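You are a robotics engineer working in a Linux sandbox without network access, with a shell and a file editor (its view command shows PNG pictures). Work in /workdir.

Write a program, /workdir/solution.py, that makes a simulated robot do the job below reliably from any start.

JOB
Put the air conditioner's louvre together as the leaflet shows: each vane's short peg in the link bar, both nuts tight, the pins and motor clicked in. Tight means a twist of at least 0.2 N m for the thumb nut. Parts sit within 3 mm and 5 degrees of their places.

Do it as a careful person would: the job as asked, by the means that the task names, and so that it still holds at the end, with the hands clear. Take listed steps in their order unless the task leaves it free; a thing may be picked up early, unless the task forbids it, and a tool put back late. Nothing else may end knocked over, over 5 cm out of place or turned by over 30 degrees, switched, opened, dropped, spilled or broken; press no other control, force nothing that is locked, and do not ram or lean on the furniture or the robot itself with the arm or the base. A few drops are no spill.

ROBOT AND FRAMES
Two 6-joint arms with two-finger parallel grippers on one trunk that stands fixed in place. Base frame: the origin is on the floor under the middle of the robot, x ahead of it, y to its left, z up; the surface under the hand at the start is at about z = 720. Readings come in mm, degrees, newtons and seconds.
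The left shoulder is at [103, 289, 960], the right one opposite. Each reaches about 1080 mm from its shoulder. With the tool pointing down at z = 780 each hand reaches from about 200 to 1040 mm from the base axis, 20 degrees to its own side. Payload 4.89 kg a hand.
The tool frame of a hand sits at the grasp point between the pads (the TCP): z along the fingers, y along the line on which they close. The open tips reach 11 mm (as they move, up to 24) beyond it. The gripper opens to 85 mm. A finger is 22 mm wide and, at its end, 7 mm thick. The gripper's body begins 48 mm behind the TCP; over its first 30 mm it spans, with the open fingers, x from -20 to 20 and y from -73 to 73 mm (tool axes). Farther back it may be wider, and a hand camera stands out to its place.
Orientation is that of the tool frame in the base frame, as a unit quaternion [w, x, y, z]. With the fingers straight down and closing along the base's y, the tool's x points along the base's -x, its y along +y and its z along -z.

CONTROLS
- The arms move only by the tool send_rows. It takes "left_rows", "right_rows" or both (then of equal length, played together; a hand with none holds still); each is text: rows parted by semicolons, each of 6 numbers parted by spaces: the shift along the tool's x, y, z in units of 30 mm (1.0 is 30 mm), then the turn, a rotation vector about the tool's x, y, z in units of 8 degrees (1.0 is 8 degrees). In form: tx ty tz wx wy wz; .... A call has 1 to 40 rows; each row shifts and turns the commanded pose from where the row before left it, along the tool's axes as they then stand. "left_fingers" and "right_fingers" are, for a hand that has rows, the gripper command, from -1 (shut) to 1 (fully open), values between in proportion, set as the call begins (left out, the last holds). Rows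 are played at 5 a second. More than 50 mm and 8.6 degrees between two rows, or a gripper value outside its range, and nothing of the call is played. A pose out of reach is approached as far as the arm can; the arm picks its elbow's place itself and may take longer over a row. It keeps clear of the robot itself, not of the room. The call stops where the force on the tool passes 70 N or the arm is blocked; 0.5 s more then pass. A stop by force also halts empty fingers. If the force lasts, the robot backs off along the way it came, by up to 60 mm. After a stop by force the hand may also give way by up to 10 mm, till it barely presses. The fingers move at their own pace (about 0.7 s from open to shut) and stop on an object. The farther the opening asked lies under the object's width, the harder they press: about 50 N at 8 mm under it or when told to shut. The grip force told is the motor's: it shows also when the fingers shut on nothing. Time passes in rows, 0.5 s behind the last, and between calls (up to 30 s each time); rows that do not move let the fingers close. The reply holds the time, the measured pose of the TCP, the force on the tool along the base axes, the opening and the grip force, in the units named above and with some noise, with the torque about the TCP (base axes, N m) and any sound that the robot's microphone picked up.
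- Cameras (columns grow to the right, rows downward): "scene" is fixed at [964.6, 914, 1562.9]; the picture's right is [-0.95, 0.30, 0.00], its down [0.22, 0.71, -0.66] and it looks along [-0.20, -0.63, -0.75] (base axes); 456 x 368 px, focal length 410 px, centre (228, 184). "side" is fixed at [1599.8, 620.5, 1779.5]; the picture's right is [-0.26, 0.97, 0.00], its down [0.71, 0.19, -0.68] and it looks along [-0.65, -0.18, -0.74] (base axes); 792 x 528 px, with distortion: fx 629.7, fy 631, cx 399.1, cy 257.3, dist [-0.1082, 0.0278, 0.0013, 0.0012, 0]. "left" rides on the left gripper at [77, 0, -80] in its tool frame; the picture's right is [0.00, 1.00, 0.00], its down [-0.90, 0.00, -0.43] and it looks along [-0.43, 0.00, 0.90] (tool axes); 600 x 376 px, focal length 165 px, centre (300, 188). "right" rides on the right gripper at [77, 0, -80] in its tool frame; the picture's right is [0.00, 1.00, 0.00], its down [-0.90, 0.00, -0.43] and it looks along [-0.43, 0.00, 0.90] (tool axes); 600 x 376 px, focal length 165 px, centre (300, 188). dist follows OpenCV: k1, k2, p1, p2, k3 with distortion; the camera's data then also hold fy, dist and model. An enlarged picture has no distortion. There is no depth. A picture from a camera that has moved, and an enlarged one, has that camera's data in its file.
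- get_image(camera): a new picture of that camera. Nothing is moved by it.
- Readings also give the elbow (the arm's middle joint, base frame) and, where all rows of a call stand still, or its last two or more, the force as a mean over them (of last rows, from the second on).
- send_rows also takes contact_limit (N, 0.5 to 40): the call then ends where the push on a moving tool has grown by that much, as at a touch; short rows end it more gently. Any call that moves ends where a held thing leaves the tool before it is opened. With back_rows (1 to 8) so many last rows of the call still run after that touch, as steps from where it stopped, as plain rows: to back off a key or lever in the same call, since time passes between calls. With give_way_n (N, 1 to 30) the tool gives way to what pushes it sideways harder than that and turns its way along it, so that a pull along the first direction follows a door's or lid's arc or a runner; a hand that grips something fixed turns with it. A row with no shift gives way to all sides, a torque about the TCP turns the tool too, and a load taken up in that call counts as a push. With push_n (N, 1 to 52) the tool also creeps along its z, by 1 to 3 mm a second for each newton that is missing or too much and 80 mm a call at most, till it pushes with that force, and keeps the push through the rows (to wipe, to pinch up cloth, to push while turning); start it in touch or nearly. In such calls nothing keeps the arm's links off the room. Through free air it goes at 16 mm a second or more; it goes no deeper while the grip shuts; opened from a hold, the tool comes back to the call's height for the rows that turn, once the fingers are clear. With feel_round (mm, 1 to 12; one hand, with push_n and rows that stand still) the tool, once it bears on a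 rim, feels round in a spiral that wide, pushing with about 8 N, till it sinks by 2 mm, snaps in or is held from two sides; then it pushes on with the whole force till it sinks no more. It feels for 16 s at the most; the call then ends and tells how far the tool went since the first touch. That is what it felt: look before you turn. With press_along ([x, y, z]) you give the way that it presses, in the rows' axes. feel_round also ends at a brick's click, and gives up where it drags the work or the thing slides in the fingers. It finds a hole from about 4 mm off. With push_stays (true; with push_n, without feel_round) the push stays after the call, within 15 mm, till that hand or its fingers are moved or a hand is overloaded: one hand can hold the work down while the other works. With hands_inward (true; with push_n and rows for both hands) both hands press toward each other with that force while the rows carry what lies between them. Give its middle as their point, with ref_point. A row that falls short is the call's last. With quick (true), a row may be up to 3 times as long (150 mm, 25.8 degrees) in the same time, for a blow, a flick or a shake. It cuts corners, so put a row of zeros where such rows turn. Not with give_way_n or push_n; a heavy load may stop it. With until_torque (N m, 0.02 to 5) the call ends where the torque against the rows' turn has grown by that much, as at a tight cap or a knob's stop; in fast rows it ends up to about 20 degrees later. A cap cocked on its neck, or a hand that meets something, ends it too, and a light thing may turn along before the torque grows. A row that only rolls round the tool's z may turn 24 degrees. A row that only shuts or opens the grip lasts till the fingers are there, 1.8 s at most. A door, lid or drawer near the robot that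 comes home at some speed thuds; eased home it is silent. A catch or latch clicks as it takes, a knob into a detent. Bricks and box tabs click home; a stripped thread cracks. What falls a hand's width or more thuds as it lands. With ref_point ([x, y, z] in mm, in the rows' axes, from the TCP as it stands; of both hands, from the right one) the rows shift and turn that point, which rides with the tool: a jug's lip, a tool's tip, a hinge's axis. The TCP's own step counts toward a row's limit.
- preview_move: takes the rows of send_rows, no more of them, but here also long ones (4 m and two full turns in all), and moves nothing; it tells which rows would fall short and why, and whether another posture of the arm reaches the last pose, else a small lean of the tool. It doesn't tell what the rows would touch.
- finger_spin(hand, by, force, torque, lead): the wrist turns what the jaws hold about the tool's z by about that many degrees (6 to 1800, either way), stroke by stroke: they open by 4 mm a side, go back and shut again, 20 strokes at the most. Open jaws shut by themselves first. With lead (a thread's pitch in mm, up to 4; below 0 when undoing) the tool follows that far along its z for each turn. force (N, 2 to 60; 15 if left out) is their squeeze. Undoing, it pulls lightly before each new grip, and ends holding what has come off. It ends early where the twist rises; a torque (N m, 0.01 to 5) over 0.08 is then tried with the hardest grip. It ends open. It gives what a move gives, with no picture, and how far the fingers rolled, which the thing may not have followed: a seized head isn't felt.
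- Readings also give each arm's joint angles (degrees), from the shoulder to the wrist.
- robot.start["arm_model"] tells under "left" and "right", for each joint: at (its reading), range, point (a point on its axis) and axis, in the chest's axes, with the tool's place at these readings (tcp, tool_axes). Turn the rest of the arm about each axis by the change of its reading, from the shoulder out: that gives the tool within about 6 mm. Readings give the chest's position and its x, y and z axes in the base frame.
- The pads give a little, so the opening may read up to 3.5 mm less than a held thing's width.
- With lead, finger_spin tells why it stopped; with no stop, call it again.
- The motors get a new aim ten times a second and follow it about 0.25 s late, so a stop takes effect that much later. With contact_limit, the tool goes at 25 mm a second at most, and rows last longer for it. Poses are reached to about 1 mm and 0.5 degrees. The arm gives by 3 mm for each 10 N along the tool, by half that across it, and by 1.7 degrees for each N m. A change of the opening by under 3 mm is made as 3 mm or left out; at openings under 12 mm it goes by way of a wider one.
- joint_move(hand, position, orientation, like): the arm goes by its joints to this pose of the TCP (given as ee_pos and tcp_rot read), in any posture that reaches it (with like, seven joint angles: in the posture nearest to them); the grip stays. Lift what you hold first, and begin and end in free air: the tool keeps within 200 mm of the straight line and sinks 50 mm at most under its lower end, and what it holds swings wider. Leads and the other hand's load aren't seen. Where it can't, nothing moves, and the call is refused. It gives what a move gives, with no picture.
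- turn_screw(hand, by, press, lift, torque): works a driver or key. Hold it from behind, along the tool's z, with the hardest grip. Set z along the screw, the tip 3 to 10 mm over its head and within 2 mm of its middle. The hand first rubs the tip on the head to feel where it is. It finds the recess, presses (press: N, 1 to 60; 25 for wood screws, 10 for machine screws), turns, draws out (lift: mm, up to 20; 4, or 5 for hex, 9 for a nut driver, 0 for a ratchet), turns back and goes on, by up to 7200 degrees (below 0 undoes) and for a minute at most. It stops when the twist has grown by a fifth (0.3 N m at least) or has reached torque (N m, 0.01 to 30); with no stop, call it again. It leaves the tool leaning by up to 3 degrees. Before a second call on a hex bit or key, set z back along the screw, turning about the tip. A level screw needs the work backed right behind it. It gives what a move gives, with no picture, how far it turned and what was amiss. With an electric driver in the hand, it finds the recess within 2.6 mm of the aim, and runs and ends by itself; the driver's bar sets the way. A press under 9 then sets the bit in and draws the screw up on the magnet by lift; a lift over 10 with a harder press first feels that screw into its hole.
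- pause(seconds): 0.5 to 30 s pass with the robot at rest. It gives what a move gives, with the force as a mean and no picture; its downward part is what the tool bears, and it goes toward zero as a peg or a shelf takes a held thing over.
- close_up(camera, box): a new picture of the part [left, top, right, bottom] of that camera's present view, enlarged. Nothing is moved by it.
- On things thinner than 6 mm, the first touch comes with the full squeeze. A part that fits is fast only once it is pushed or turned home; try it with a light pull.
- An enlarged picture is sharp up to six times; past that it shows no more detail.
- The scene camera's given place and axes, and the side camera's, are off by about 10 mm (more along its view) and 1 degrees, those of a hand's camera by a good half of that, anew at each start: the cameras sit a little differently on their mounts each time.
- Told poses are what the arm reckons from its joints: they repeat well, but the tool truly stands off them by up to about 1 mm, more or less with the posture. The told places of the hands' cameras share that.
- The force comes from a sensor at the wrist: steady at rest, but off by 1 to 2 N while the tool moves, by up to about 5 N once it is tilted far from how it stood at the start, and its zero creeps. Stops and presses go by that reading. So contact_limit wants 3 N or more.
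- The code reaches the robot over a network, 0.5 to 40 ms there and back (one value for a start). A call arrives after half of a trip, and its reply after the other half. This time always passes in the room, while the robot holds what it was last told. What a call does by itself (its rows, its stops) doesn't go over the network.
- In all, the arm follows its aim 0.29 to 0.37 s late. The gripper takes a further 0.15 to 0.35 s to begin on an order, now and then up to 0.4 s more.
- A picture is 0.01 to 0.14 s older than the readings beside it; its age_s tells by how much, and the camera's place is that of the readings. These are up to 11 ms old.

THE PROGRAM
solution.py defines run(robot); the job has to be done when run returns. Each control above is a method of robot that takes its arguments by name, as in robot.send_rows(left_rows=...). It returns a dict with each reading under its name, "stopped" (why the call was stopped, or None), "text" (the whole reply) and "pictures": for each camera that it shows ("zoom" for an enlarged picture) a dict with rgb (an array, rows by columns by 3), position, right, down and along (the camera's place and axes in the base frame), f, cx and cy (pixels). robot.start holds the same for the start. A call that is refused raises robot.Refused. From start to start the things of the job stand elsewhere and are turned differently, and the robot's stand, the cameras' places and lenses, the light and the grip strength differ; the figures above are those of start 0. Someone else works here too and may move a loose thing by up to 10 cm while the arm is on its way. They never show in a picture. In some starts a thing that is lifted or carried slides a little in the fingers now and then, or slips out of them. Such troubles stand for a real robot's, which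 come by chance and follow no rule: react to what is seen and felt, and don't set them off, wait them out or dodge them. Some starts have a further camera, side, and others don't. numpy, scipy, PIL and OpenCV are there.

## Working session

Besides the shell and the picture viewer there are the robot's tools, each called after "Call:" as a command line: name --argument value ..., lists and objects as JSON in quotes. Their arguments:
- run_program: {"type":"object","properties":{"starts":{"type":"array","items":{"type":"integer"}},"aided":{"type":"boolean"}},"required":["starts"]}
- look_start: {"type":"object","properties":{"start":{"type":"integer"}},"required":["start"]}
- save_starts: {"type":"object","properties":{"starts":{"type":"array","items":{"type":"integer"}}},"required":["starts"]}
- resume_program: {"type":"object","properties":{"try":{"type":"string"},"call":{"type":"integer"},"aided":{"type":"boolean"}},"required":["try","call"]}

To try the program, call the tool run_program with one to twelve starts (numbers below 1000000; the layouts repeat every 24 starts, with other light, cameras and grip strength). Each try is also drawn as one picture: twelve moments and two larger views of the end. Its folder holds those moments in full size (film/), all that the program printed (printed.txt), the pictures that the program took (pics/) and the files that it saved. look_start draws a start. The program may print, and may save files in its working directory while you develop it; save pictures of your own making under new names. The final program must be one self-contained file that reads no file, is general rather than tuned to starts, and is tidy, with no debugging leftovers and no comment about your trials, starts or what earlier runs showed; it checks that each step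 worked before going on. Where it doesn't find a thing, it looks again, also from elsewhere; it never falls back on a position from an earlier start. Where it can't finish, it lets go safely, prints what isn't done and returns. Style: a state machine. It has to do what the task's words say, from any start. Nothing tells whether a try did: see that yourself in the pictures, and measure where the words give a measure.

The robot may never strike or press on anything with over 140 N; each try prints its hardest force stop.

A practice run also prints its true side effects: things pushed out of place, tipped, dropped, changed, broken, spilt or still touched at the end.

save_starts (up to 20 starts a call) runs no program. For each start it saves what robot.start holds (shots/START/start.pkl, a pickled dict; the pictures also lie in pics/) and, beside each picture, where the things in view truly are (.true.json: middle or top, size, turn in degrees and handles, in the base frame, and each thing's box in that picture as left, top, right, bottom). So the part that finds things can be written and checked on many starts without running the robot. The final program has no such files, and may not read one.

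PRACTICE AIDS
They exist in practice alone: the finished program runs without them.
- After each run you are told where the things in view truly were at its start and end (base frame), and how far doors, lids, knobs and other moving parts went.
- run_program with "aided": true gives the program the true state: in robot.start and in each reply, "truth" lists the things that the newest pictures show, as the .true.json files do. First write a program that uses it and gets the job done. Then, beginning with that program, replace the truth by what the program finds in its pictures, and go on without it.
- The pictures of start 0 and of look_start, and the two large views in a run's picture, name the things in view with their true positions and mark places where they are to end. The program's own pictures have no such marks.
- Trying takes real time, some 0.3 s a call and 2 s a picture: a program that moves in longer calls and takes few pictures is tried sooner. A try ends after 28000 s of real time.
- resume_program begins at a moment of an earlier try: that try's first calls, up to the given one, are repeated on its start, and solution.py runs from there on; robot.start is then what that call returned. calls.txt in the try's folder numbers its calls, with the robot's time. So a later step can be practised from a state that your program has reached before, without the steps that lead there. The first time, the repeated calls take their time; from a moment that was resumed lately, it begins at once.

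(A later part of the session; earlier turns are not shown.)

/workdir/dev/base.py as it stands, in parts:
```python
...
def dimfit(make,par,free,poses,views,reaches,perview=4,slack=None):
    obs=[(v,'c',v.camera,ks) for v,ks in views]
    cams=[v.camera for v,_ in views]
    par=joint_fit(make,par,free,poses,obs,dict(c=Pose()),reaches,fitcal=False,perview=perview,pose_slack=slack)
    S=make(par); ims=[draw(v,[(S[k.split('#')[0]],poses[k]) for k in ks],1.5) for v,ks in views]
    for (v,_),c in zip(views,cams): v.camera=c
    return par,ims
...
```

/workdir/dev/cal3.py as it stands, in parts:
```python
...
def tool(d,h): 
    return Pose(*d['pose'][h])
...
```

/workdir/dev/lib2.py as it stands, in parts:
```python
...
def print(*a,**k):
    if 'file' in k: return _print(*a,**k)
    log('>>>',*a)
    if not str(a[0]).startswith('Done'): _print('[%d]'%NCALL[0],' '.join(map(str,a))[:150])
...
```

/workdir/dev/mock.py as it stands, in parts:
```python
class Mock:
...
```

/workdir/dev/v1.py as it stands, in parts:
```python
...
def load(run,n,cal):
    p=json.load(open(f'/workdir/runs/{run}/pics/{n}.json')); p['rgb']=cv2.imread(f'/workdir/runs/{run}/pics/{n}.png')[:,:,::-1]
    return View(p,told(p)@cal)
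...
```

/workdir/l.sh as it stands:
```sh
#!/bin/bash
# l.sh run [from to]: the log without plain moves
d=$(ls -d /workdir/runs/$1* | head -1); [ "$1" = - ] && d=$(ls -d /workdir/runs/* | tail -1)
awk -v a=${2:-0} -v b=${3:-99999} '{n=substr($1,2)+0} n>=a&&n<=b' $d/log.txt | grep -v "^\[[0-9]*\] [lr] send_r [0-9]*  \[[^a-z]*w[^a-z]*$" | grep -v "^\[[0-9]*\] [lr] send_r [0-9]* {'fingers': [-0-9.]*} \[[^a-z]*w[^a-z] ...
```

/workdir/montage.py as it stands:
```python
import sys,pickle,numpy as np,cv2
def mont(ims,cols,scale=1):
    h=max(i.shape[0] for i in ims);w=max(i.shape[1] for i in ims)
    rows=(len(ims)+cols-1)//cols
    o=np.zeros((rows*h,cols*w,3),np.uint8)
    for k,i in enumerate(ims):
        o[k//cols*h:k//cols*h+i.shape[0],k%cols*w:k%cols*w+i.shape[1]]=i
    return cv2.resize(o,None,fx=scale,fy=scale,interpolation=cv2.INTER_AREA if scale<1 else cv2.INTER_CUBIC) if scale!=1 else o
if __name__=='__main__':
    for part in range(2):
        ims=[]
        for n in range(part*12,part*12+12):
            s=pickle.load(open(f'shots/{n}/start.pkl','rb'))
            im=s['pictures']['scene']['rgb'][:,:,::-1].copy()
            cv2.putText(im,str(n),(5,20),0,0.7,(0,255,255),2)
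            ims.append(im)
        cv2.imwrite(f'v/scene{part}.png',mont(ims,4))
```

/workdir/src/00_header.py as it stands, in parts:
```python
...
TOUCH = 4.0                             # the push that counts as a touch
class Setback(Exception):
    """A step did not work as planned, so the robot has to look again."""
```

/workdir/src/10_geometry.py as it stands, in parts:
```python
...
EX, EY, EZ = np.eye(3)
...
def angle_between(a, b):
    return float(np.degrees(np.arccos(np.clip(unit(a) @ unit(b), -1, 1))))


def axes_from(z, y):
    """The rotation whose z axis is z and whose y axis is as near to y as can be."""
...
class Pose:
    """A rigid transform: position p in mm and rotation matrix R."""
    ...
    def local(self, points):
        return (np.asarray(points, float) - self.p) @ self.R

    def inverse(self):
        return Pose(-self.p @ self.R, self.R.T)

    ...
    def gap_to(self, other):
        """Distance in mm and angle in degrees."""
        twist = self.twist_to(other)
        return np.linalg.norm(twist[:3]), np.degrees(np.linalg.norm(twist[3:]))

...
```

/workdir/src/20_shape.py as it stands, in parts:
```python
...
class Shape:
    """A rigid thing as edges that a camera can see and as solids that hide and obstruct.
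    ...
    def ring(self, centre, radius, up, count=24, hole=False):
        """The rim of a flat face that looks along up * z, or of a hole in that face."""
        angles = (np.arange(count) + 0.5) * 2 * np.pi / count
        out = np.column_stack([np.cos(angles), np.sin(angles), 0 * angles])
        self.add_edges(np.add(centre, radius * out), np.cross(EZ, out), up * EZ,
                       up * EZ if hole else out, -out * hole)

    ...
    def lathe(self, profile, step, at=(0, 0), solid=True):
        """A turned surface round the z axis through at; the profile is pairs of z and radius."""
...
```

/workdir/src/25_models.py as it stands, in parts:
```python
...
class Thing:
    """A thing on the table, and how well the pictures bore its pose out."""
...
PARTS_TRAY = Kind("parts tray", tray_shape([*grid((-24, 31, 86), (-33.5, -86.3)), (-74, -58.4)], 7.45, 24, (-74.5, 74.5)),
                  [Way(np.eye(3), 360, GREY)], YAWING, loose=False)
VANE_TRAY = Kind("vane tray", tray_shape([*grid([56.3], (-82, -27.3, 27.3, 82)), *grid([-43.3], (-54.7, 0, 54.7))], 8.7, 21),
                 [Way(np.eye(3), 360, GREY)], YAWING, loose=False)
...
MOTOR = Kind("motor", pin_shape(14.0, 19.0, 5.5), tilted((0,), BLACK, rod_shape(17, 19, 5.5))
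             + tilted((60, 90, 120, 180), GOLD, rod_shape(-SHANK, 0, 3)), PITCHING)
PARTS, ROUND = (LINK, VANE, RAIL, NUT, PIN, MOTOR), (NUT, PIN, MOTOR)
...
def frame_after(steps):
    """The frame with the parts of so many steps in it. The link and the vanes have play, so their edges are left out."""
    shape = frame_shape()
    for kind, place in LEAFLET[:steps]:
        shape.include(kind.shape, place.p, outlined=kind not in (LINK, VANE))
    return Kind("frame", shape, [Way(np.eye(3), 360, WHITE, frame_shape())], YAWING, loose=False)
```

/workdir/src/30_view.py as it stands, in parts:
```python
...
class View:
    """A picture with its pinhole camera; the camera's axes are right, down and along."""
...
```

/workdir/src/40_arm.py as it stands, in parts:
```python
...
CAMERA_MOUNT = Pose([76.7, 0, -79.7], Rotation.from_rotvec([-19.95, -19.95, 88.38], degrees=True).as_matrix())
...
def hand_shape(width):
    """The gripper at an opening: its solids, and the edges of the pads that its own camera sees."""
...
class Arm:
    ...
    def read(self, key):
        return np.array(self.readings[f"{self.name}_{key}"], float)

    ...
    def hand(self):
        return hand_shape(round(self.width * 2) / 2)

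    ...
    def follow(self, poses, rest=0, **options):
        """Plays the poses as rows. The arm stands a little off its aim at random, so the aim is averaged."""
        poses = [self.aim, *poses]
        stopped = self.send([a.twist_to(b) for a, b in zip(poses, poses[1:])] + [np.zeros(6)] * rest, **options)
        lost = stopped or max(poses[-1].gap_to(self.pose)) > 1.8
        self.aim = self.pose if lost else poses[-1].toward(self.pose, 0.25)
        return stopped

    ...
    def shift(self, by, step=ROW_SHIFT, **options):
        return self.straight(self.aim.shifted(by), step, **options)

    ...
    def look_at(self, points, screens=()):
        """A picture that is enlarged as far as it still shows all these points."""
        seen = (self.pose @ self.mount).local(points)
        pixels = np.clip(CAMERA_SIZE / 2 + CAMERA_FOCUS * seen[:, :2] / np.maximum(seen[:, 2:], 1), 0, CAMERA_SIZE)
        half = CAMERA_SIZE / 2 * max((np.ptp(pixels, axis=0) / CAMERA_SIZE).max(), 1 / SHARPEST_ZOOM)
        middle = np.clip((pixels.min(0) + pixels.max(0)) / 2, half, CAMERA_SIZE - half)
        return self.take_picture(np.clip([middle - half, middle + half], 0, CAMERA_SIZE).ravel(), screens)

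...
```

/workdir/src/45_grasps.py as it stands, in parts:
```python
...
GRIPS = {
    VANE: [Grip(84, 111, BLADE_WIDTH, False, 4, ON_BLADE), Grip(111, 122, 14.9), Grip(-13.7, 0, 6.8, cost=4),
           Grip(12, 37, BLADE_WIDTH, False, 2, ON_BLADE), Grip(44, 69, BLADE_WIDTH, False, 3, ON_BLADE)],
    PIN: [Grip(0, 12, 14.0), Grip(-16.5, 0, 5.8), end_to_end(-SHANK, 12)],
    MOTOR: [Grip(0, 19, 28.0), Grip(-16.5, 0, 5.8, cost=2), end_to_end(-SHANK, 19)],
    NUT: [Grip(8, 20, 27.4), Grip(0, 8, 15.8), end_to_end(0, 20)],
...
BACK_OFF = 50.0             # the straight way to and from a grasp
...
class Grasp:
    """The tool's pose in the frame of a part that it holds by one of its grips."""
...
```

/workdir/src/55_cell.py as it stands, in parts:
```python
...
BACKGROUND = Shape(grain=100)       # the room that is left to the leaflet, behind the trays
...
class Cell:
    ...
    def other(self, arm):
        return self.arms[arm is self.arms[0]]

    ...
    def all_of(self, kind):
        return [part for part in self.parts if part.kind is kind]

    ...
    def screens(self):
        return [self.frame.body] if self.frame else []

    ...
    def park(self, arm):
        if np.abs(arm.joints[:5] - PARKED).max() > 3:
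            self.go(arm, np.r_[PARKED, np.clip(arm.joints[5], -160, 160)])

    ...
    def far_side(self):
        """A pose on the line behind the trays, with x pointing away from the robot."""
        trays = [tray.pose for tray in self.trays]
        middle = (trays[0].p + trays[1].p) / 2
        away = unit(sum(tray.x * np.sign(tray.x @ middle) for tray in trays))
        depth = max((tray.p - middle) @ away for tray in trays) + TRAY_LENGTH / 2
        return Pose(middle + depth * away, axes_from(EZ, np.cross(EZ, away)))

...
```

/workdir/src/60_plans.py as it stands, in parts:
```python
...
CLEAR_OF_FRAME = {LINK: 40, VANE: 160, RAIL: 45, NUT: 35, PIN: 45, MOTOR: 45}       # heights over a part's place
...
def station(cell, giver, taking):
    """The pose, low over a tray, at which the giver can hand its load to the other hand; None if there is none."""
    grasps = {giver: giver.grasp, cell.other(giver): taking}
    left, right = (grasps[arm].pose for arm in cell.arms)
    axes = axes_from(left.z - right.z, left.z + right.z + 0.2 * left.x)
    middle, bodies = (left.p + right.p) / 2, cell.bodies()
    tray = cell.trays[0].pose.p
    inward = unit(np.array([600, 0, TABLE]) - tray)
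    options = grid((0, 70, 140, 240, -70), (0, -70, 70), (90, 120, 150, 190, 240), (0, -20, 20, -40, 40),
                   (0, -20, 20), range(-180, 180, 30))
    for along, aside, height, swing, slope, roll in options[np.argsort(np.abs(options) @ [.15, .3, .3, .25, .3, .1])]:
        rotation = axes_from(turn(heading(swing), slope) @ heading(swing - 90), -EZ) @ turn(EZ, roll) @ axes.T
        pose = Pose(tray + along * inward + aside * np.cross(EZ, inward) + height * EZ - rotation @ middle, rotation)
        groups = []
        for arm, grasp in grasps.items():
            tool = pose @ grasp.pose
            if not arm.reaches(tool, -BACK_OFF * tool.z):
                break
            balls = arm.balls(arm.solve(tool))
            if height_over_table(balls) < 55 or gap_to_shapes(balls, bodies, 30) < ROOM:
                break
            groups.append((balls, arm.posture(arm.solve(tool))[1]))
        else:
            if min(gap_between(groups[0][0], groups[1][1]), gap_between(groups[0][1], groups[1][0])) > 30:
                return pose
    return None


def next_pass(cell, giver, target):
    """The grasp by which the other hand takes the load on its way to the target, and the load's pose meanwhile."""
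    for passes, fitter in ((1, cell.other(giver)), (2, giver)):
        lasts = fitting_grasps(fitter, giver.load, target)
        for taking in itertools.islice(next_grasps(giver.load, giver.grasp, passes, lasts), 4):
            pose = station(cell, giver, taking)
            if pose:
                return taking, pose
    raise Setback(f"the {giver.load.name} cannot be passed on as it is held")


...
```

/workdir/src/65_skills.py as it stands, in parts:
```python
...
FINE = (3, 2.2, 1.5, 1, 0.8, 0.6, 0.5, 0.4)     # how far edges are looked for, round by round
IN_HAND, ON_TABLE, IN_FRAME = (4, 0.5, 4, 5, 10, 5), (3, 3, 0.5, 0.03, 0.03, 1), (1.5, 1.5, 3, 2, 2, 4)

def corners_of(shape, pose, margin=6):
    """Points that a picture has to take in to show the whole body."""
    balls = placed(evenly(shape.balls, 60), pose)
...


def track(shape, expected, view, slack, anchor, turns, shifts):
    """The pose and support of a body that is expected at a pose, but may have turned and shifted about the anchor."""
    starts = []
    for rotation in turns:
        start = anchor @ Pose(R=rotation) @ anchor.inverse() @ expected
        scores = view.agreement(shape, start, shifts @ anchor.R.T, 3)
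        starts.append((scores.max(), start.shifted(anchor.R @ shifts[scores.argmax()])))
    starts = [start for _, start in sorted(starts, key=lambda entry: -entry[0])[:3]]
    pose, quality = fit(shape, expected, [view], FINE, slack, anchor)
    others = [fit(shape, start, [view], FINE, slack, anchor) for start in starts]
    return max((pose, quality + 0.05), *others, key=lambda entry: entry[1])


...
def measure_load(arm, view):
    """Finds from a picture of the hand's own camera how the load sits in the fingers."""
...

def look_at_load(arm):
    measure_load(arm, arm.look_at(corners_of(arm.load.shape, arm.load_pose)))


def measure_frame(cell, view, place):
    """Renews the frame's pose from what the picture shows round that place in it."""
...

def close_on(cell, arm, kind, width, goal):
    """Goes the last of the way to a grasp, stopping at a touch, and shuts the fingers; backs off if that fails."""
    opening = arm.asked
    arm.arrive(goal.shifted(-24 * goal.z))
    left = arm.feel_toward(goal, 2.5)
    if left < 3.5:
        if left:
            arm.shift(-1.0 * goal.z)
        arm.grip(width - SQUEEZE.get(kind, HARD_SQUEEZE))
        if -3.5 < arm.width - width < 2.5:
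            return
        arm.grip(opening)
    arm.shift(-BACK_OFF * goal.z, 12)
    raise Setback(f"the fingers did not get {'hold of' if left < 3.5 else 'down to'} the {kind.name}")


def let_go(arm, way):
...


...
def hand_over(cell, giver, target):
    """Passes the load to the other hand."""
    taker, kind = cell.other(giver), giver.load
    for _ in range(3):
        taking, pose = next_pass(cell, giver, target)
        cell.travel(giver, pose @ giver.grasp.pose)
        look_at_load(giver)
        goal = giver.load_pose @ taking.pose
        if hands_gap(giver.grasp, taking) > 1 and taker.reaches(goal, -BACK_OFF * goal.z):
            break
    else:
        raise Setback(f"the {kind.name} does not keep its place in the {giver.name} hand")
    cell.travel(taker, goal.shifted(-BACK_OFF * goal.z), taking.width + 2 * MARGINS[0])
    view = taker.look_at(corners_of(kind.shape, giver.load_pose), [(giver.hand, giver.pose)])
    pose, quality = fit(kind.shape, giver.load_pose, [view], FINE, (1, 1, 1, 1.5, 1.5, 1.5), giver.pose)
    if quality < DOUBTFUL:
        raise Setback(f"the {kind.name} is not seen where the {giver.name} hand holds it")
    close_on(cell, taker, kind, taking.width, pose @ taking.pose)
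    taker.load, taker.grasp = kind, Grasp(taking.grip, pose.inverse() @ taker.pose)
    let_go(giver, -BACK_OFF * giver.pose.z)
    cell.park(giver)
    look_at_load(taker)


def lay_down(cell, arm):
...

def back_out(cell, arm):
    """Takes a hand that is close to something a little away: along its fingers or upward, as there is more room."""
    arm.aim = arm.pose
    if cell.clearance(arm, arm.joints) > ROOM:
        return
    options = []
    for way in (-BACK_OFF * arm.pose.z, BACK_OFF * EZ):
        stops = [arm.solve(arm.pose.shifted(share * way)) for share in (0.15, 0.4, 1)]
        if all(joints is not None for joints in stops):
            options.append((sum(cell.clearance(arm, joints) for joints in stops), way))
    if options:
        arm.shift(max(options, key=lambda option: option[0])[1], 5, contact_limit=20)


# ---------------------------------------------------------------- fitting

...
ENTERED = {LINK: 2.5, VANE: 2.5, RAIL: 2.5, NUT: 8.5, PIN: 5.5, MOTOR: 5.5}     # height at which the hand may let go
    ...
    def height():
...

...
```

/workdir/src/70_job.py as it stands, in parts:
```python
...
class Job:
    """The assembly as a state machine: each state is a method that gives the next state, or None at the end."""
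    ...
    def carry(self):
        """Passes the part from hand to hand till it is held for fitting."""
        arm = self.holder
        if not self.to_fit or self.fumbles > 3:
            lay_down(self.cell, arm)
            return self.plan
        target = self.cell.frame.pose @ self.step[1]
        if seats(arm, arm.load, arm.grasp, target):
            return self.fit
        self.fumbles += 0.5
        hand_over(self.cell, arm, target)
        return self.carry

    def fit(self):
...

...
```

View /workdir/start0/pics/000_side.png

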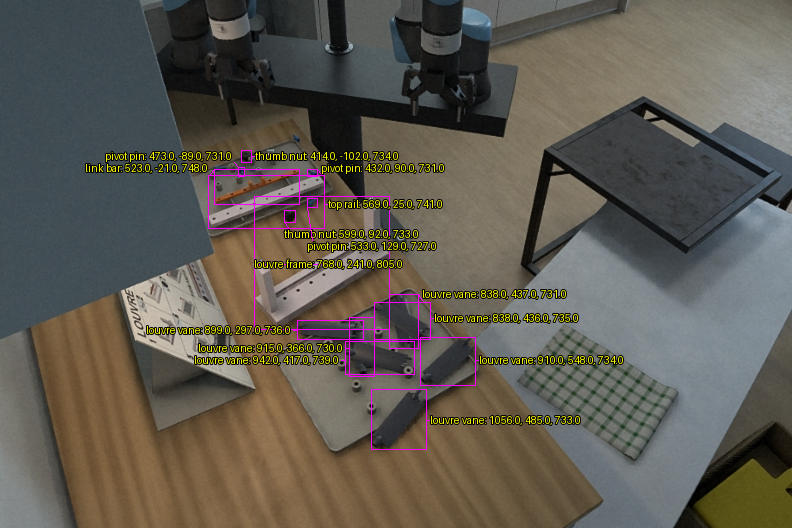

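```bash
cd /workdir && python3 - <<'E'
import re
p='src/65_skills.py'; s=open(p).read()
s=s.replace('''    starts = [start for _, start in sorted(starts, key=lambda entry: -entry[0])[:3]]
    pose, quality = fit(shape, expected, [view], FINE, slack, anchor)
    others = [fit(shape, start, [view], FINE, slack, anchor) for start in starts]
    return max((pose, quality + 0.05), *others, key=lambda entry: entry[1])
''','''    starts = [expected] + [start for _, start in sorted(starts, key=lambda entry: -entry[0])[:3]]

    def appeal(pose, quality):
        return quality - np.dot(anchor.gap_to(pose @ expected.inverse() @ anchor), UNLIKELY)

    return max((fit(shape, start, [view], FINE, slack, anchor) for start in starts), key=lambda entry: appeal(*entry))
''')
s=s.replace('''IN_HAND, ON_TABLE, IN_FRAME =''','''UNLIKELY = (0.012, 0.003)       # the support that a pose has to gain for each mm and degree off the expected one
IN_HAND, ON_TABLE, IN_FRAME =''')
s=s.replace('''def look_at_load(arm):
    measure_load(arm, arm.look_at(corners_of(arm.load.shape, arm.load_pose)))''','''def look_at_load(arm, screens=()):
    measure_load(arm, arm.look_at(corners_of(arm.load.shape, arm.load_pose), screens))''')
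s=s.replace('''    look_at_load(arm)
    if height() > ENTERED[kind]:
        arm.shift((CLEAR_OF_FRAME[kind] - height()) * EZ, 10)
        raise Setback(f"the {kind.name} did not go in")
''','''    look_at_load(arm, cell.screens())
    if height() > ENTERED[kind] and draw_out(arm, (CLEAR_OF_FRAME[kind] - height()) * EZ):
        raise Setback(f"the {kind.name} did not go in")
''')
s=s.replace('''    if options:
        arm.shift(max(options, key=lambda option: option[0])[1], 5, contact_limit=20)
''','''    if options:
        way = max(options, key=lambda option: option[0])[1]
        if not draw_out(arm, way):
            let_go(arm, -BACK_OFF * arm.pose.z)
''')
s=s.replace('''def back_out(cell, arm):''','''def draw_out(arm, way):
    """Stops pushing and moves the hand that way, unless something holds it back; gives whether it came free."""
    arm.aim = arm.pose
    arm.follow([], rest=2)
    return not arm.shift(way, 4, contact_limit=TOUCH + 1)


def back_out(cell, arm):''')
s=s.replace("def close_on(cell, arm, kind, width, goal)","def close_on(arm, kind, width, goal)").replace("close_on(cell, ","close_on(")
open(p,'w').write(s)
p='src/60_plans.py'; s=open(p).read()
s=s.replace('''    """The grasp by which the other hand takes the load on its way to the target, and the load's pose meanwhile."""''','''    """The grasp by which the other hand takes the load on its way to the target, and the load's pose meanwhile.

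    Gives None if the load cannot be passed on as it is held."""''')
s=s.replace('''    raise Setback(f"the {giver.load.name} cannot be passed on as it is held")
''','''    return None
''')
open(p,'w').write(s)
p='src/65_skills.py'; s=open(p).read()
s=s.replace('''    """Passes the load to the other hand."""
    taker, kind = cell.other(giver), giver.load
    for _ in range(3):
        taking, pose = next_pass(cell, giver, target)
''','''    """Passes the load to the other hand; gives whether there was a way to do so."""
    taker, kind = cell.other(giver), giver.load
    for _ in range(3):
        plan = next_pass(cell, giver, target)
        if plan is None:
            return False
        taking, pose = plan
''')
s=s.replace('''    cell.park(giver)
    look_at_load(taker)
''','''    cell.park(giver)
    look_at_load(taker)
    return True
''')
open(p,'w').write(s)
p='src/70_job.py'; s=open(p).read()
s=s.replace('''        hand_over(self.cell, arm, target)
        return self.carry
''','''        self.to_fit = hand_over(self.cell, arm, target)
        self.troubles += not self.to_fit
        return self.carry
''')
open(p,'w').write(s)
E
./l.sh 018 203 226 | cut -c1-330; ls runs/018*/fits | head -30
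```

```text
[203] == plan step 11 t544
[203] == choose step 11 t544
[207] inspected [400.37 107.55 734.92] pin 368,40,731/89 q96; pin 395,98,727/88 q87; pin 433,145,726/89 q87; motor 425,-7,740/2 q59
[207] pick right grip1 slant 89 tips [2.9 -0.6 -12.8] lean 12 open 19 cost 33 [368.21 40.96 731.19] cpu 5.9
[207] == take step 11 t550
[210] fit pick_up pin q0.87 d [-0.08 -0.77 -0.14] [-0.99 -0.72 0.59]
[212] r send_r 10 {cl: 4.0} [376.9 39.3 752.9] w18.7 F [0.4 -0.2 1. ] 
[214] r send_r 4 {cl: 20} [376.7 39.2 772.4] w5.5 F [0. 0.5 -0.1] 
[216] fit load pin q0.95 d [-1.28 0.05 1.38] [-0.39 1.7 0.66]
[216] == carry step 11 t575 right grip1 slant 88 tips [0.9 -0.1 -11.8]
[218] fit load pin q0.97 d [-0.07 0.01 -0.01] [-0.07 0.99 -0.22]
[220] fit hand_over pin q0.96 d [-0.26 -0.46 0.33] [0.41 -0.41 -0.44]
[222] l send_r 10 {cl: 4.0} [518.3 0.9 815.1] w27.6 F [-1.8 -0.7 0.8] 
0207_inspecta.jpg
0207_inspectb.jpg
0210_pick_up.jpg
0216_load.jpg
0218_load.jpg
0220_hand_over.jpg
0227_load.jpg
0229_frame.jpg
0229_load.jpg
0233_frame.jpg
0233_load.jpg
0236_load.jpg
```

```bash
cd /workdir && cat dev/pv.py | head -60; ls runs/018*/pics | head; ls runs/018*/; python3 - <<'E'
import cv2,glob
from montage import *
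r=glob.glob('runs/018*')[0]
fs=sorted(glob.glob(r+'/pics/*zoom*.png'))[:2]; print(fs)
cv2.imwrite('v/a.png',mont([cv2.imread(f) for f in fs]+[cv2.imread(r+'/fits/0207_inspect%s.jpg'%c) for c in 'ab'],2,1.2))
E
```

```text
# rebuild views and cells from a run's folder
exec(open('/workdir/dev/world.py').read())
KINDS={k.name:k for k in FIXTURES+PARTS}
def cell_from(path,n=0):
    c=Cell(Mock(n)); d=pickle.load(open(path,'rb')); T=lambda L:[Thing(KINDS[a],Pose(p,R),s) for a,p,R,s in L]
    c.things=T(d['things']); c.fitted=T(d['fitted']); c.surveys=d['surveys']; c.surroundings[1:]=[(BACKGROUND,c.far_side())]
    for a,(m,l) in zip(c.arms,d['arms']):
        a.mount=Pose(*m)
        if l: a.load=KINDS[l[0]]; a.grasp=Grasp(GRIPS[a.load][l[1]],Pose(l[2],l[3]))
    return c
def pic(f,arm,w=50,screens=()):
    j=json.load(open(f[:-4]+'.json')); j['rgb']=cv2.imread(f)[:,:,::-1].copy()
    R=axes_from(np.array(j['along']),np.array(j['down']))@CAMERA_MOUNT.R.T; tool=Pose(np.array(j['position'])-R@CAMERA_MOUNT.p,R)
    return View(j,tool@arm.mount,tool,[(hand_shape(w),tool),*screens])
def show(T): 
    for t in T: print('  ',t.kind.name,t.middle,'tilt %d'%angle_between(t.pose.z,EZ),'%.2f'%t.support)
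249_zoom.json
249_zoom.png
251_zoom.json
251_zoom.png
254_zoom.json
254_zoom.png
261_zoom.json
261_zoom.png
263_zoom.json
263_zoom.png
calls.txt
film
film.png
fits
log.txt
pics
printed.txt
solution.py
states
survey_258.pkl
['runs/018_start36/pics/249_zoom.png', 'runs/018_start36/pics/251_zoom.png']
```

View /workdir/v/a.png

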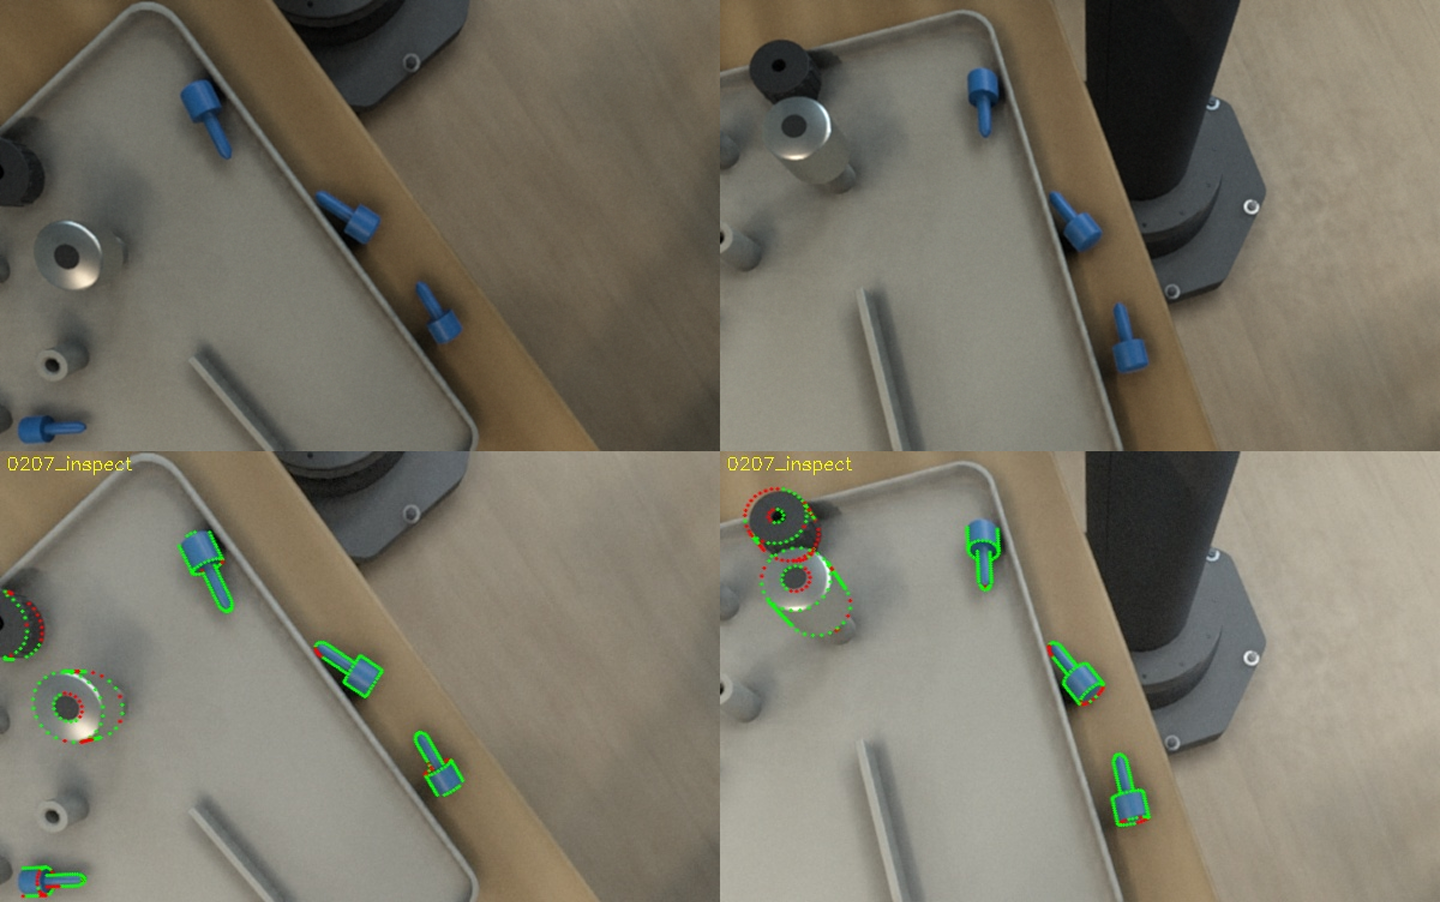

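```bash
cd /workdir && cat dev/base.py dev/world.py | head -80; cat dev/truth.py | head -40; grep -o '"name": "[^"]*"' -h shots/*/pics/*true.json shots/*/*true.json 2>/dev/null | sort | uniq -c; grep -rh -A12 motor shots/*/pics/*true.json | head -40
```

```text
import pickle,sys,glob,time,json
for f in sorted(glob.glob('/workdir/src/*.py')): exec(compile(open(f).read(),f,'exec'))
np.set_printoptions(precision=2,suppress=True,linewidth=170)
def told(p):
    U,_,Vt=np.linalg.svd(np.column_stack([p['right'],p['down'],p['along']])); return Pose(p['position'],U@Vt)
def draw(v,items,scale=2,g=0.7):
    im=(255*(v.rgb[:,:,::-1]/255.)**g).astype(np.uint8); im=cv2.resize(im,None,fx=scale,fy=scale,interpolation=cv2.INTER_CUBIC)
    for shape,pose in items:
        m=v.match(shape,pose,0.5)
        for r in m:
            u=(v.project(r[:3])+0.5)*scale-0.5
            ok=r[8]>0.1 and abs(r[6])<0.35+0.8*r[7]
            cv2.circle(im,tuple(int(x) for x in np.round(u*8)),8,(0,255,0) if ok else (0,0,255),-1,cv2.LINE_AA,3)
    return im
sys.path.insert(0,'/workdir'); from montage import mont
def joint_fit(make,par,free,poses,obs,cal,reaches,fitcal=True,pose_slack=None,perview=0):
    """obs: list of (view, hand, told pose, [object keys]); make(par)->dict of shapes"""
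    hands=sorted(cal); keys=sorted(poses); nf=len(free)
    pv=[np.zeros(6) for _ in obs]
    N=nf+6*len(hands)+6*len(keys)+(6*len(obs) if perview else 0)
    for reach in reaches:
        S=make(par); Sd=[make({**par,k:par[k]+0.01}) for k in free]
        JJ=[];MM=[]
        for oi,(v,h,t,ks) in enumerate(obs):
            v.camera=(t@cal[h]).nudged(pv[oi])
            for k in ks:
                sh=S[k.split('#')[0]]; m=v.match(sh,poses[k],reach)
                if not len(m): continue
                J=np.zeros((len(m),N)); eye=poses[k].local(v.camera.p)
                P0=sh.outline(eye)[0]; idx=np.linalg.norm(poses[k].local(m[:,:3])[:,None]-P0,axis=2).argmin(1)
                for i,sd in enumerate(Sd):
                    P1=sd[k.split('#')[0]].outline(eye)[0]
                    if len(P1)==len(P0): J[:,i]=(((P1-P0)[idx]@poses[k].R.T)*m[:,3:6]).sum(1)/0.01
                o=nf+6*hands.index(h); J[:,o:o+6]=-twist_slopes(m,v.camera)
                if perview: o=nf+6*len(hands)+6*len(keys)+6*oi; J[:,o:o+6]=-twist_slopes(m,v.camera)
                o=nf+6*len(hands)+6*keys.index(k); J[:,o:o+6]=twist_slopes(m,poses[k])
                JJ.append(J);MM.append(m)
        J=np.vstack(JJ);M=np.vstack(MM)
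        sg=[1.0]*nf+([10]*3+[.03]*3 if fitcal else [1e-4]*3+[1e-7]*3)*len(hands)+(pose_slack or [10]*3+[.1]*3)*len(keys)
        pull=np.zeros(N)
        if perview: sg+=[perview*.1]*3*len(obs)*2; sg=np.array(sg); sg[N-6*len(obs):]=np.tile([perview*.1]*3+[perview*1e-4]*3,len(obs)); pull[N-6*len(obs):]=-np.concatenate(pv)
        st,info=robust_step(J,M,reach,pull,np.diag(1/np.array(sg)**2))
        par={**par,**{k:par[k]+st[i] for i,k in enumerate(free)}}
        for i,h in enumerate(hands): cal[h]=cal[h].nudged(st[nf+6*i:nf+6*i+6])
        for i,k in enumerate(keys): poses[k]=poses[k].nudged(st[nf+6*len(hands)+6*i:][:6])
        if perview:
            for i in range(len(obs)): pv[i]=pv[i]+st[nf+6*len(hands)+6*len(keys)+6*i:][:6]
    print('support',support(M),'mad',np.median(np.abs(M[M[:,8]>.5,6])))
    sd=np.sqrt(np.diag(np.linalg.inv(info)))
    print({k:'%.2f+-%.2f'%(par[k],sd[i]) for i,k in enumerate(free)})
    for h in hands: tw=Pose().twist_to(cal[h]); print(h,tw[:3],np.degrees(tw[3:]))
    for k in keys: print(k,poses[k].p,Rotation.from_matrix(poses[k].R).as_euler('ZYX',degrees=True))
    if perview:
        for i in range(len(obs)): print(obs[i][1],pv[i][:3],np.degrees(pv[i][3:]))
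    return par
def loadD(path):
    D=pickle.load(open(path,'rb'))
    for d in D:
        d['v']=View(d,Pose(*d['cam']),Pose(*d['tool']),[(hand_shape(round(d['w']*2)/2),Pose(*d['tool']))])
    return D
def tri(*obs):
    A=np.zeros((3,3));b=np.zeros(3)
    for v,px in obs:
        r=unit(v.rays(np.array(px,float))); M=np.eye(3)-np.outer(r,r); A+=M; b+=M@v.camera.p
    X=np.linalg.solve(A,b); return X
def dimfit(make,par,free,poses,views,reaches,perview=4,slack=None):
    obs=[(v,'c',v.camera,ks) for v,ks in views]
    cams=[v.camera for v,_ in views]
    par=joint_fit(make,par,free,poses,obs,dict(c=Pose()),reaches,fitcal=False,perview=perview,pose_slack=slack)
    S=make(par); ims=[draw(v,[(S[k.split('#')[0]],poses[k]) for k in ks],1.5) for v,ks in views]
    for (v,_),c in zip(views,cams): v.camera=c
    return par,ims
def loadS(run):
    M=pickle.load(open('/workdir/dev/mounts.pkl','rb')); D=loadD(run+'/data.pkl')
    for d in D:
        if (run,d.get('hand')) in M: d['v'].camera=d['v'].tool@Pose(*M[run,d['hand']])
    return D
def bgr(v,g=.7): return (255*(np.clip(v.rgb[:,:,::-1],0,255)/255.)**g).astype(np.uint8)
# a Cell built from the truth files, for planning tests
exec(open('/workdir/dev/base.py').read()); exec(open('/workdir/dev/truth.py').read()); exec(open('/workdir/dev/mock.py').read())
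import json,glob
def things(n):
    best=[]
    for f in glob.glob(f'/workdir/shots/{n%24}/pics/*.true.json'):
        t=json.load(open(f))['things']
        if len(t)>len(best): best=t
    return best
     96 "name": "link bar"
     96 "name": "louvre frame"
    672 "name": "louvre vane"
    384 "name": "pivot pin"
    192 "name": "thumb nut"
     96 "name": "top rail"
```

```bash
cd /workdir && cat > dev/pv.py <<'E'
# rebuild views and cells from a run's folder
exec(open('/workdir/dev/world.py').read())
KINDS={k.name:k for k in (PARTS_TRAY,VANE_TRAY)+PARTS}
def rundir(r): return glob.glob('/workdir/runs/'+r+'*')[0]
def job_from(path,n=0):
    j=Job(Mock(n)); c=j.cell; d=pickle.load(open(path,'rb')); K={**KINDS,'frame':frame_after(d['steps'])}; T=lambda L:[Thing(K[a],Pose(p,R),s) for a,p,R,s in L]
    c.frame=(T(d['frame'])+[None])[0]; c.trays=T(d['trays']); c.parts=T(d['parts']); c.steps_done=d['steps']; c.surveys=d['surveys']; c.frame_shift=d['shift']; c.tried=[Pose(*p) for p in d['tried']]
    if c.trays: c.surroundings[1:]=[(BACKGROUND,c.far_side())]
    j.__dict__.update(d['job'])
    for a,(m,l,w) in zip(c.arms,d['arms']):
        a.mount=Pose(*m); a.asked=w; a.is_calibrated=True
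        if l: a.load=KINDS[l[0]]; a.grasp=Grasp(GRIPS[a.load][l[1]],Pose(l[2],l[3]))
    return j
def pic(f,arm,w=50,screens=()):
    j=json.load(open(f[:-4]+'.json')); j['rgb']=cv2.imread(f)[:,:,::-1].copy()
    R=axes_from(np.array(j['along']),np.array(j['down']))@CAMERA_MOUNT.R.T; tool=Pose(np.array(j['position'])-R@CAMERA_MOUNT.p,R)
    return View(j,tool@arm.mount,tool,[(hand_shape(w),tool),*screens])
def show(T):
    for t in T: print('  ',t.kind.name,t.middle,'tilt %d'%angle_between(t.pose.z,EZ),'%.2f'%t.support)
E
cat > dev/t1.py <<'E'
exec(open('/workdir/dev/pv.py').read())
r=rundir('018'); c=job_from(r+'/states/216.pkl').cell
V=[pic(r+'/pics/%d_zoom.png'%n,c.arms[1]) for n in (249,251)]
m=c.all_of(MOTOR)[0]; print(m.pose.p,m.pose.z, c.trays[0].pose.local(m.pose.p))
def make(p):
    s=Shape(); s.lathe([(0,p['r']),(p['h'],p['r'])],1.2,solid=True); s.ring([0,0,0],p['r'],-1); s.ring([0,0,p['h']],p['r2'],1,32); s.ring([0,0,p['h']+p['dz']],p['d'],1,16,hole=True); return dict(m=s)
poses=dict(m=Pose(m.pose.p+[0,0,2]))
par,ims=dimfit(make,dict(r=13.5,r2=13.2,h=19,d=5,dz=0.01),['r','r2','h','d'],poses,[(v,['m']) for v in V],[2,1.5,1,1,.7,.5,.5,.4],perview=1,slack=[10,10,10,.02,.02,.001])
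print(c.trays[0].pose.local(poses['m'].p))
cv2.imwrite('v/a.png',mont([cv2.resize(i[100:480,:380],None,fx=2,fy=2) for i in ims],2,1))
E
python3 dev/t1.py
```

```text
[425.83  -7.35 744.14] [-0.01  0.04  1.  ] [-73.95 -58.72  24.17]
support 0.18303880851461124 mad 0.10611675268828294
{'r': '11.75+-0.31', 'r2': '13.37+-0.26', 'h': '19.31+-0.83', 'd': '5.09+-0.72'}
c [-0. -0. -0.] [ 0. -0. -0.]
m [426.02  -8.3  745.24] [-0.01  1.91 -0.28]
c [ 0. -0.  0.] [0. 0. 0.]
c [-0. -0. -0.] [ 0. -0. -0.]
[-73.13 -59.23  25.27]
```

View /workdir/v/a.png

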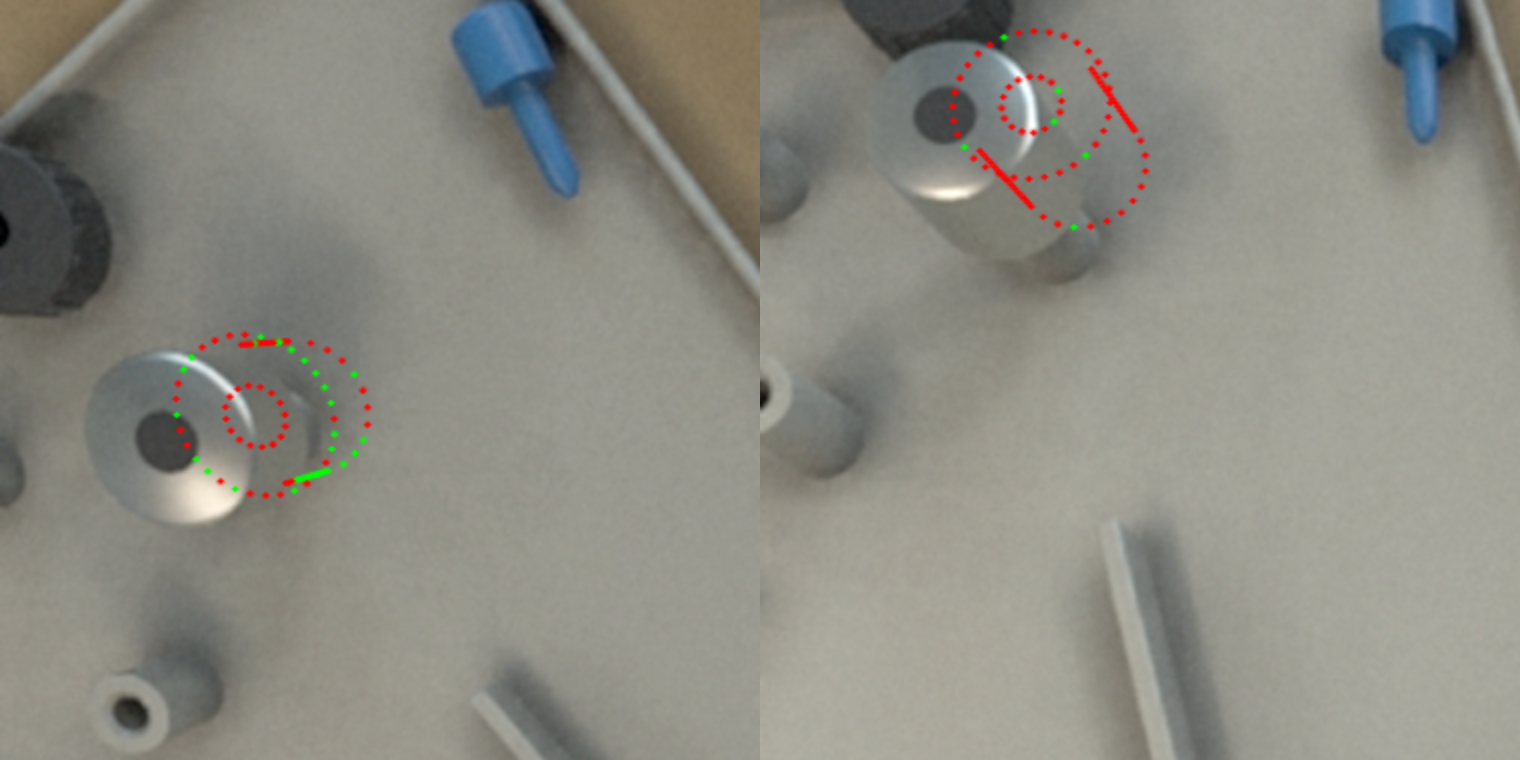

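```bash
cd /workdir && sed -i 's/c.arms\[1\]/c.arms[0]/' dev/t1.py && python3 dev/t1.py
```

```text
[425.83  -7.35 744.14] [-0.01  0.04  1.  ] [-73.95 -58.72  24.17]
support 0.7968060128727192 mad 0.09730681794630544
{'r': '13.76+-0.09', 'r2': '12.86+-0.13', 'h': '19.64+-0.43', 'd': '4.91+-0.10'}
c [0. 0. 0.] [-0.  0. -0.]
m [425.56  -6.55 744.62] [-0.   -0.01 -0.54]
c [-0.  0. -0.] [-0. -0. -0.]
c [ 0. -0.  0.] [-0.  0.  0.]
[-74.72 -58.38  24.64]
```

View /workdir/v/a.png

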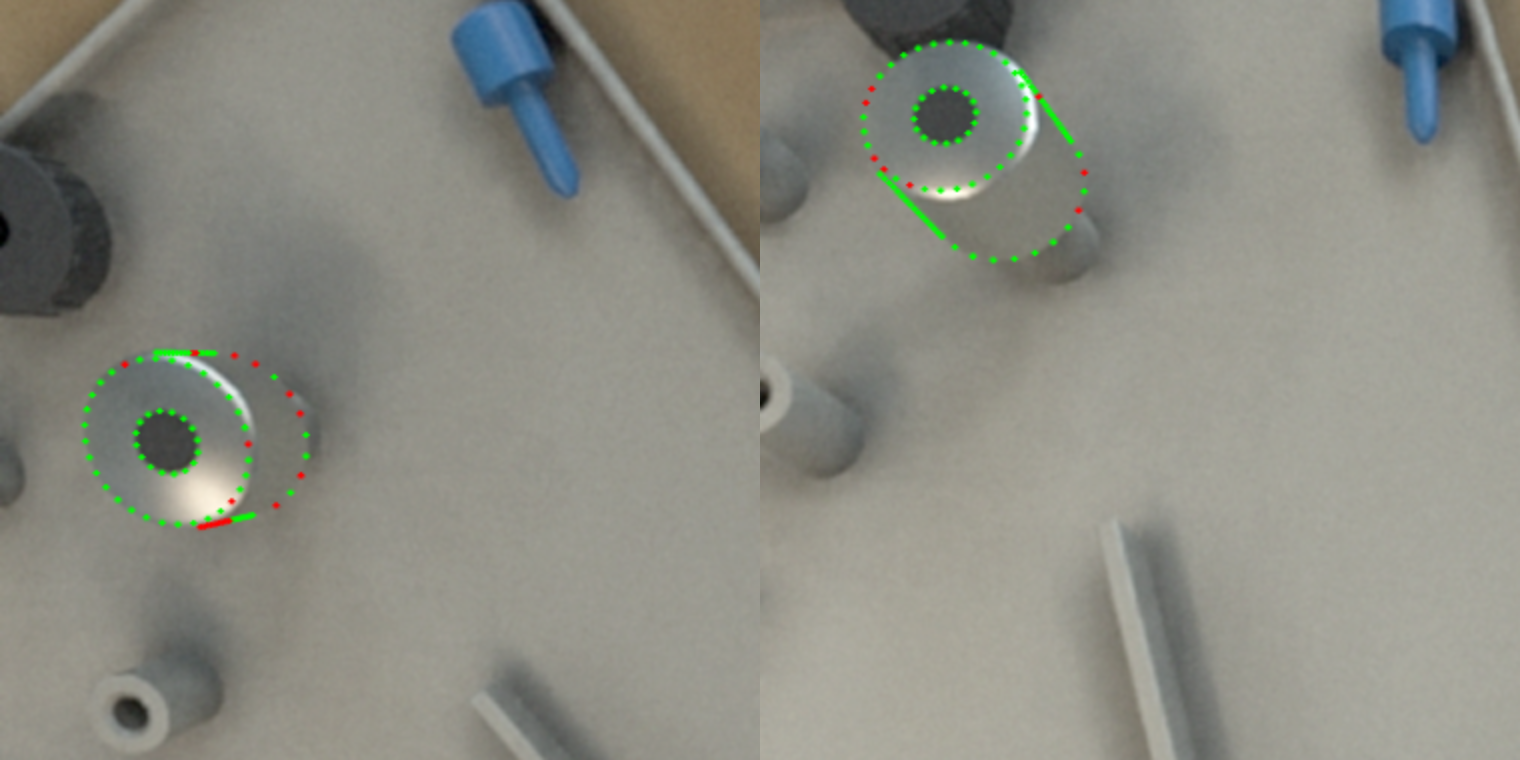

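```bash
cd /workdir && ls runs/010_start25 runs/011_start37 runs/011_start37/pics | head -60; ls dev; cat dev/mock.py
```

```text
runs/010_start25:
calls.txt
data.pkl
film
film.png
pics
printed.txt
solution.py

runs/011_start37:
calls.txt
film
film.png
pics
printed.txt
solution.py

runs/011_start37/pics:
000_left.json
000_left.png
000_right.json
000_right.png
000_scene.json
000_scene.png
000_side.json
000_side.png
001_zoom.json
001_zoom.png
002_zoom.json
002_zoom.png
003_zoom.json
003_zoom.png
004_zoom.json
004_zoom.png
008_zoom.json
008_zoom.png
base.py
cal1.py
cal2.py
cal3.py
cal4.py
cal5.py
cal_start0.pkl
conv.py
d1.py
d2.py
e1.py
e10.py
e2.py
e3.py
e4.py
e5.py
e6.py
e7.py
e8.py
e9.py
lib0.py
lib1.py
lib2.py
mock.py
mounts.pkl
pv.py
r1.py
s1.py
s2.py
t1.py
t2.py
t3.py
t4.py
t5.py
t6.py
t7.py
truth.py
v1.py
v2.py
world.py
worlds.pkl
x.py
class Mock:
    def __init__(s,n=0):
        s.start={k:v for k,v in pickle.load(open(f'/workdir/shots/{n%24}/start.pkl','rb')).items() if k!='pictures'}; s.rd=dict(s.start); s.rows=0; s.calls=0
        s.arms={h:Arm(None,h,s.rd) for h in('left','right')}
    class Refused(Exception): pass
    def send_rows(s,**k):
        s.calls+=1
        for h,a in s.arms.items():
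            if h+'_rows' in k:
                P=a.pose; q=a.joints
                for r in k[h+'_rows'].split(';'):
                    t=np.array(r.split(),float); s.rows+=1
                    assert np.linalg.norm(t[:3])*30<50 and (np.linalg.norm(t[3:])*8<8.6 or (np.linalg.norm(t[3:5])<1e-3 and abs(t[5])*8<=24)),t
                    P=P.nudged(t*np.repeat([30,np.radians(8)],3)); q1=a.solve(P)
                    if q1 is not None: q=q1
                    else: print('   mock: no ik on the way',h,q)
                s.rd[h+'_ee_pos']=P.p; s.rd[h+'_tcp_rot']=np.roll(Rotation.from_matrix(P.R).as_quat(),1); s.rd[h+'_joint angles']=np.insert(q,2,0)
                if h+'_fingers' in k: s.rd[h+'_grip_width']=(k[h+'_fingers']+1)*42.5
        return dict(s.rd,stopped=None,text='')
    def close_up(s,camera,box):
        c=s.arms[camera].pose@CAMERA_MOUNT; z=600/(box[2]-box[0])
        return dict(pictures=dict(zoom=dict(rgb=np.full((376,600,3),100,np.uint8),f=165.2*z,cx=(300-box[0])*z,cy=(188-box[1])*z,along=c.z,down=c.y)))
```

```bash
cd /workdir && cut -c1-150 runs/011_start37/calls.txt | head -40; ls runs/011_start37/pics | tr '\n' ' '; echo; cut -c1-150 runs/010_start25/calls.txt | head -40;  ls runs/010_start25/pics | tr '\n' ' '; cat runs/011_start37/pics/008_zoom.json
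```

```text
1 0.1 s close_up
2 0.1 s close_up
3 0.6 s close_up
4 0.7 s close_up
5 2.8 s send_rows
6 5.2 s send_rows
7 5.2 s close_up
000_left.json 000_left.png 000_right.json 000_right.png 000_scene.json 000_scene.png 000_side.json 000_side.png 001_zoom.json 001_zoom.png 002_zoom.json 002_zoom.png 003_zoom.json 003_zoom.png 004_zoom.json 004_zoom.png 008_zoom.json 008_zoom.png 
1 0.1 s close_up
2 0.1 s close_up
3 0.5 s close_up
4 0.5 s close_up
5 2.2 s send_rows
6 7.9 s send_rows
7 7.9 s close_up
8 10.3 s send_rows
9 10.3 s close_up
10 16.1 s send_rows
11 16.1 s close_up
12 24.9 s send_rows
13 26.8 s send_rows
14 26.8 s close_up
15 29.1 s send_rows
16 29.1 s close_up
17 37.9 s send_rows
18 39.5 s send_rows
19 39.5 s close_up
20 48.3 s send_rows
21 49.4 s send_rows
22 49.4 s close_up
000_left.json 000_left.png 000_right.json 000_right.png 000_scene.json 000_scene.png 000_side.json 000_side.png 001_zoom.json 001_zoom.png 002_zoom.json 002_zoom.png 003_zoom.json 003_zoom.png 004_zoom.json 004_zoom.png 008_zoom.json 008_zoom.png 010_zoom.json 010_zoom.png 013_zoom.json 013_zoom.png 017_zoom.json 017_zoom.png 019_zoom.json 019_zoom.png 023_zoom.json 023_zoom.png 027_zoom.json 027_zoom.png {"position": [420.0, -281.0, 1135.6], "right": [0.0009, 1.0, 0.004], "down": [0.961, -0.0019, 0.2765], "along": [0.2765, 0.0036, -0.961], "f": 331.5, "cx": 298.2, "cy": 278.5, "age_s": 0.113}
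```

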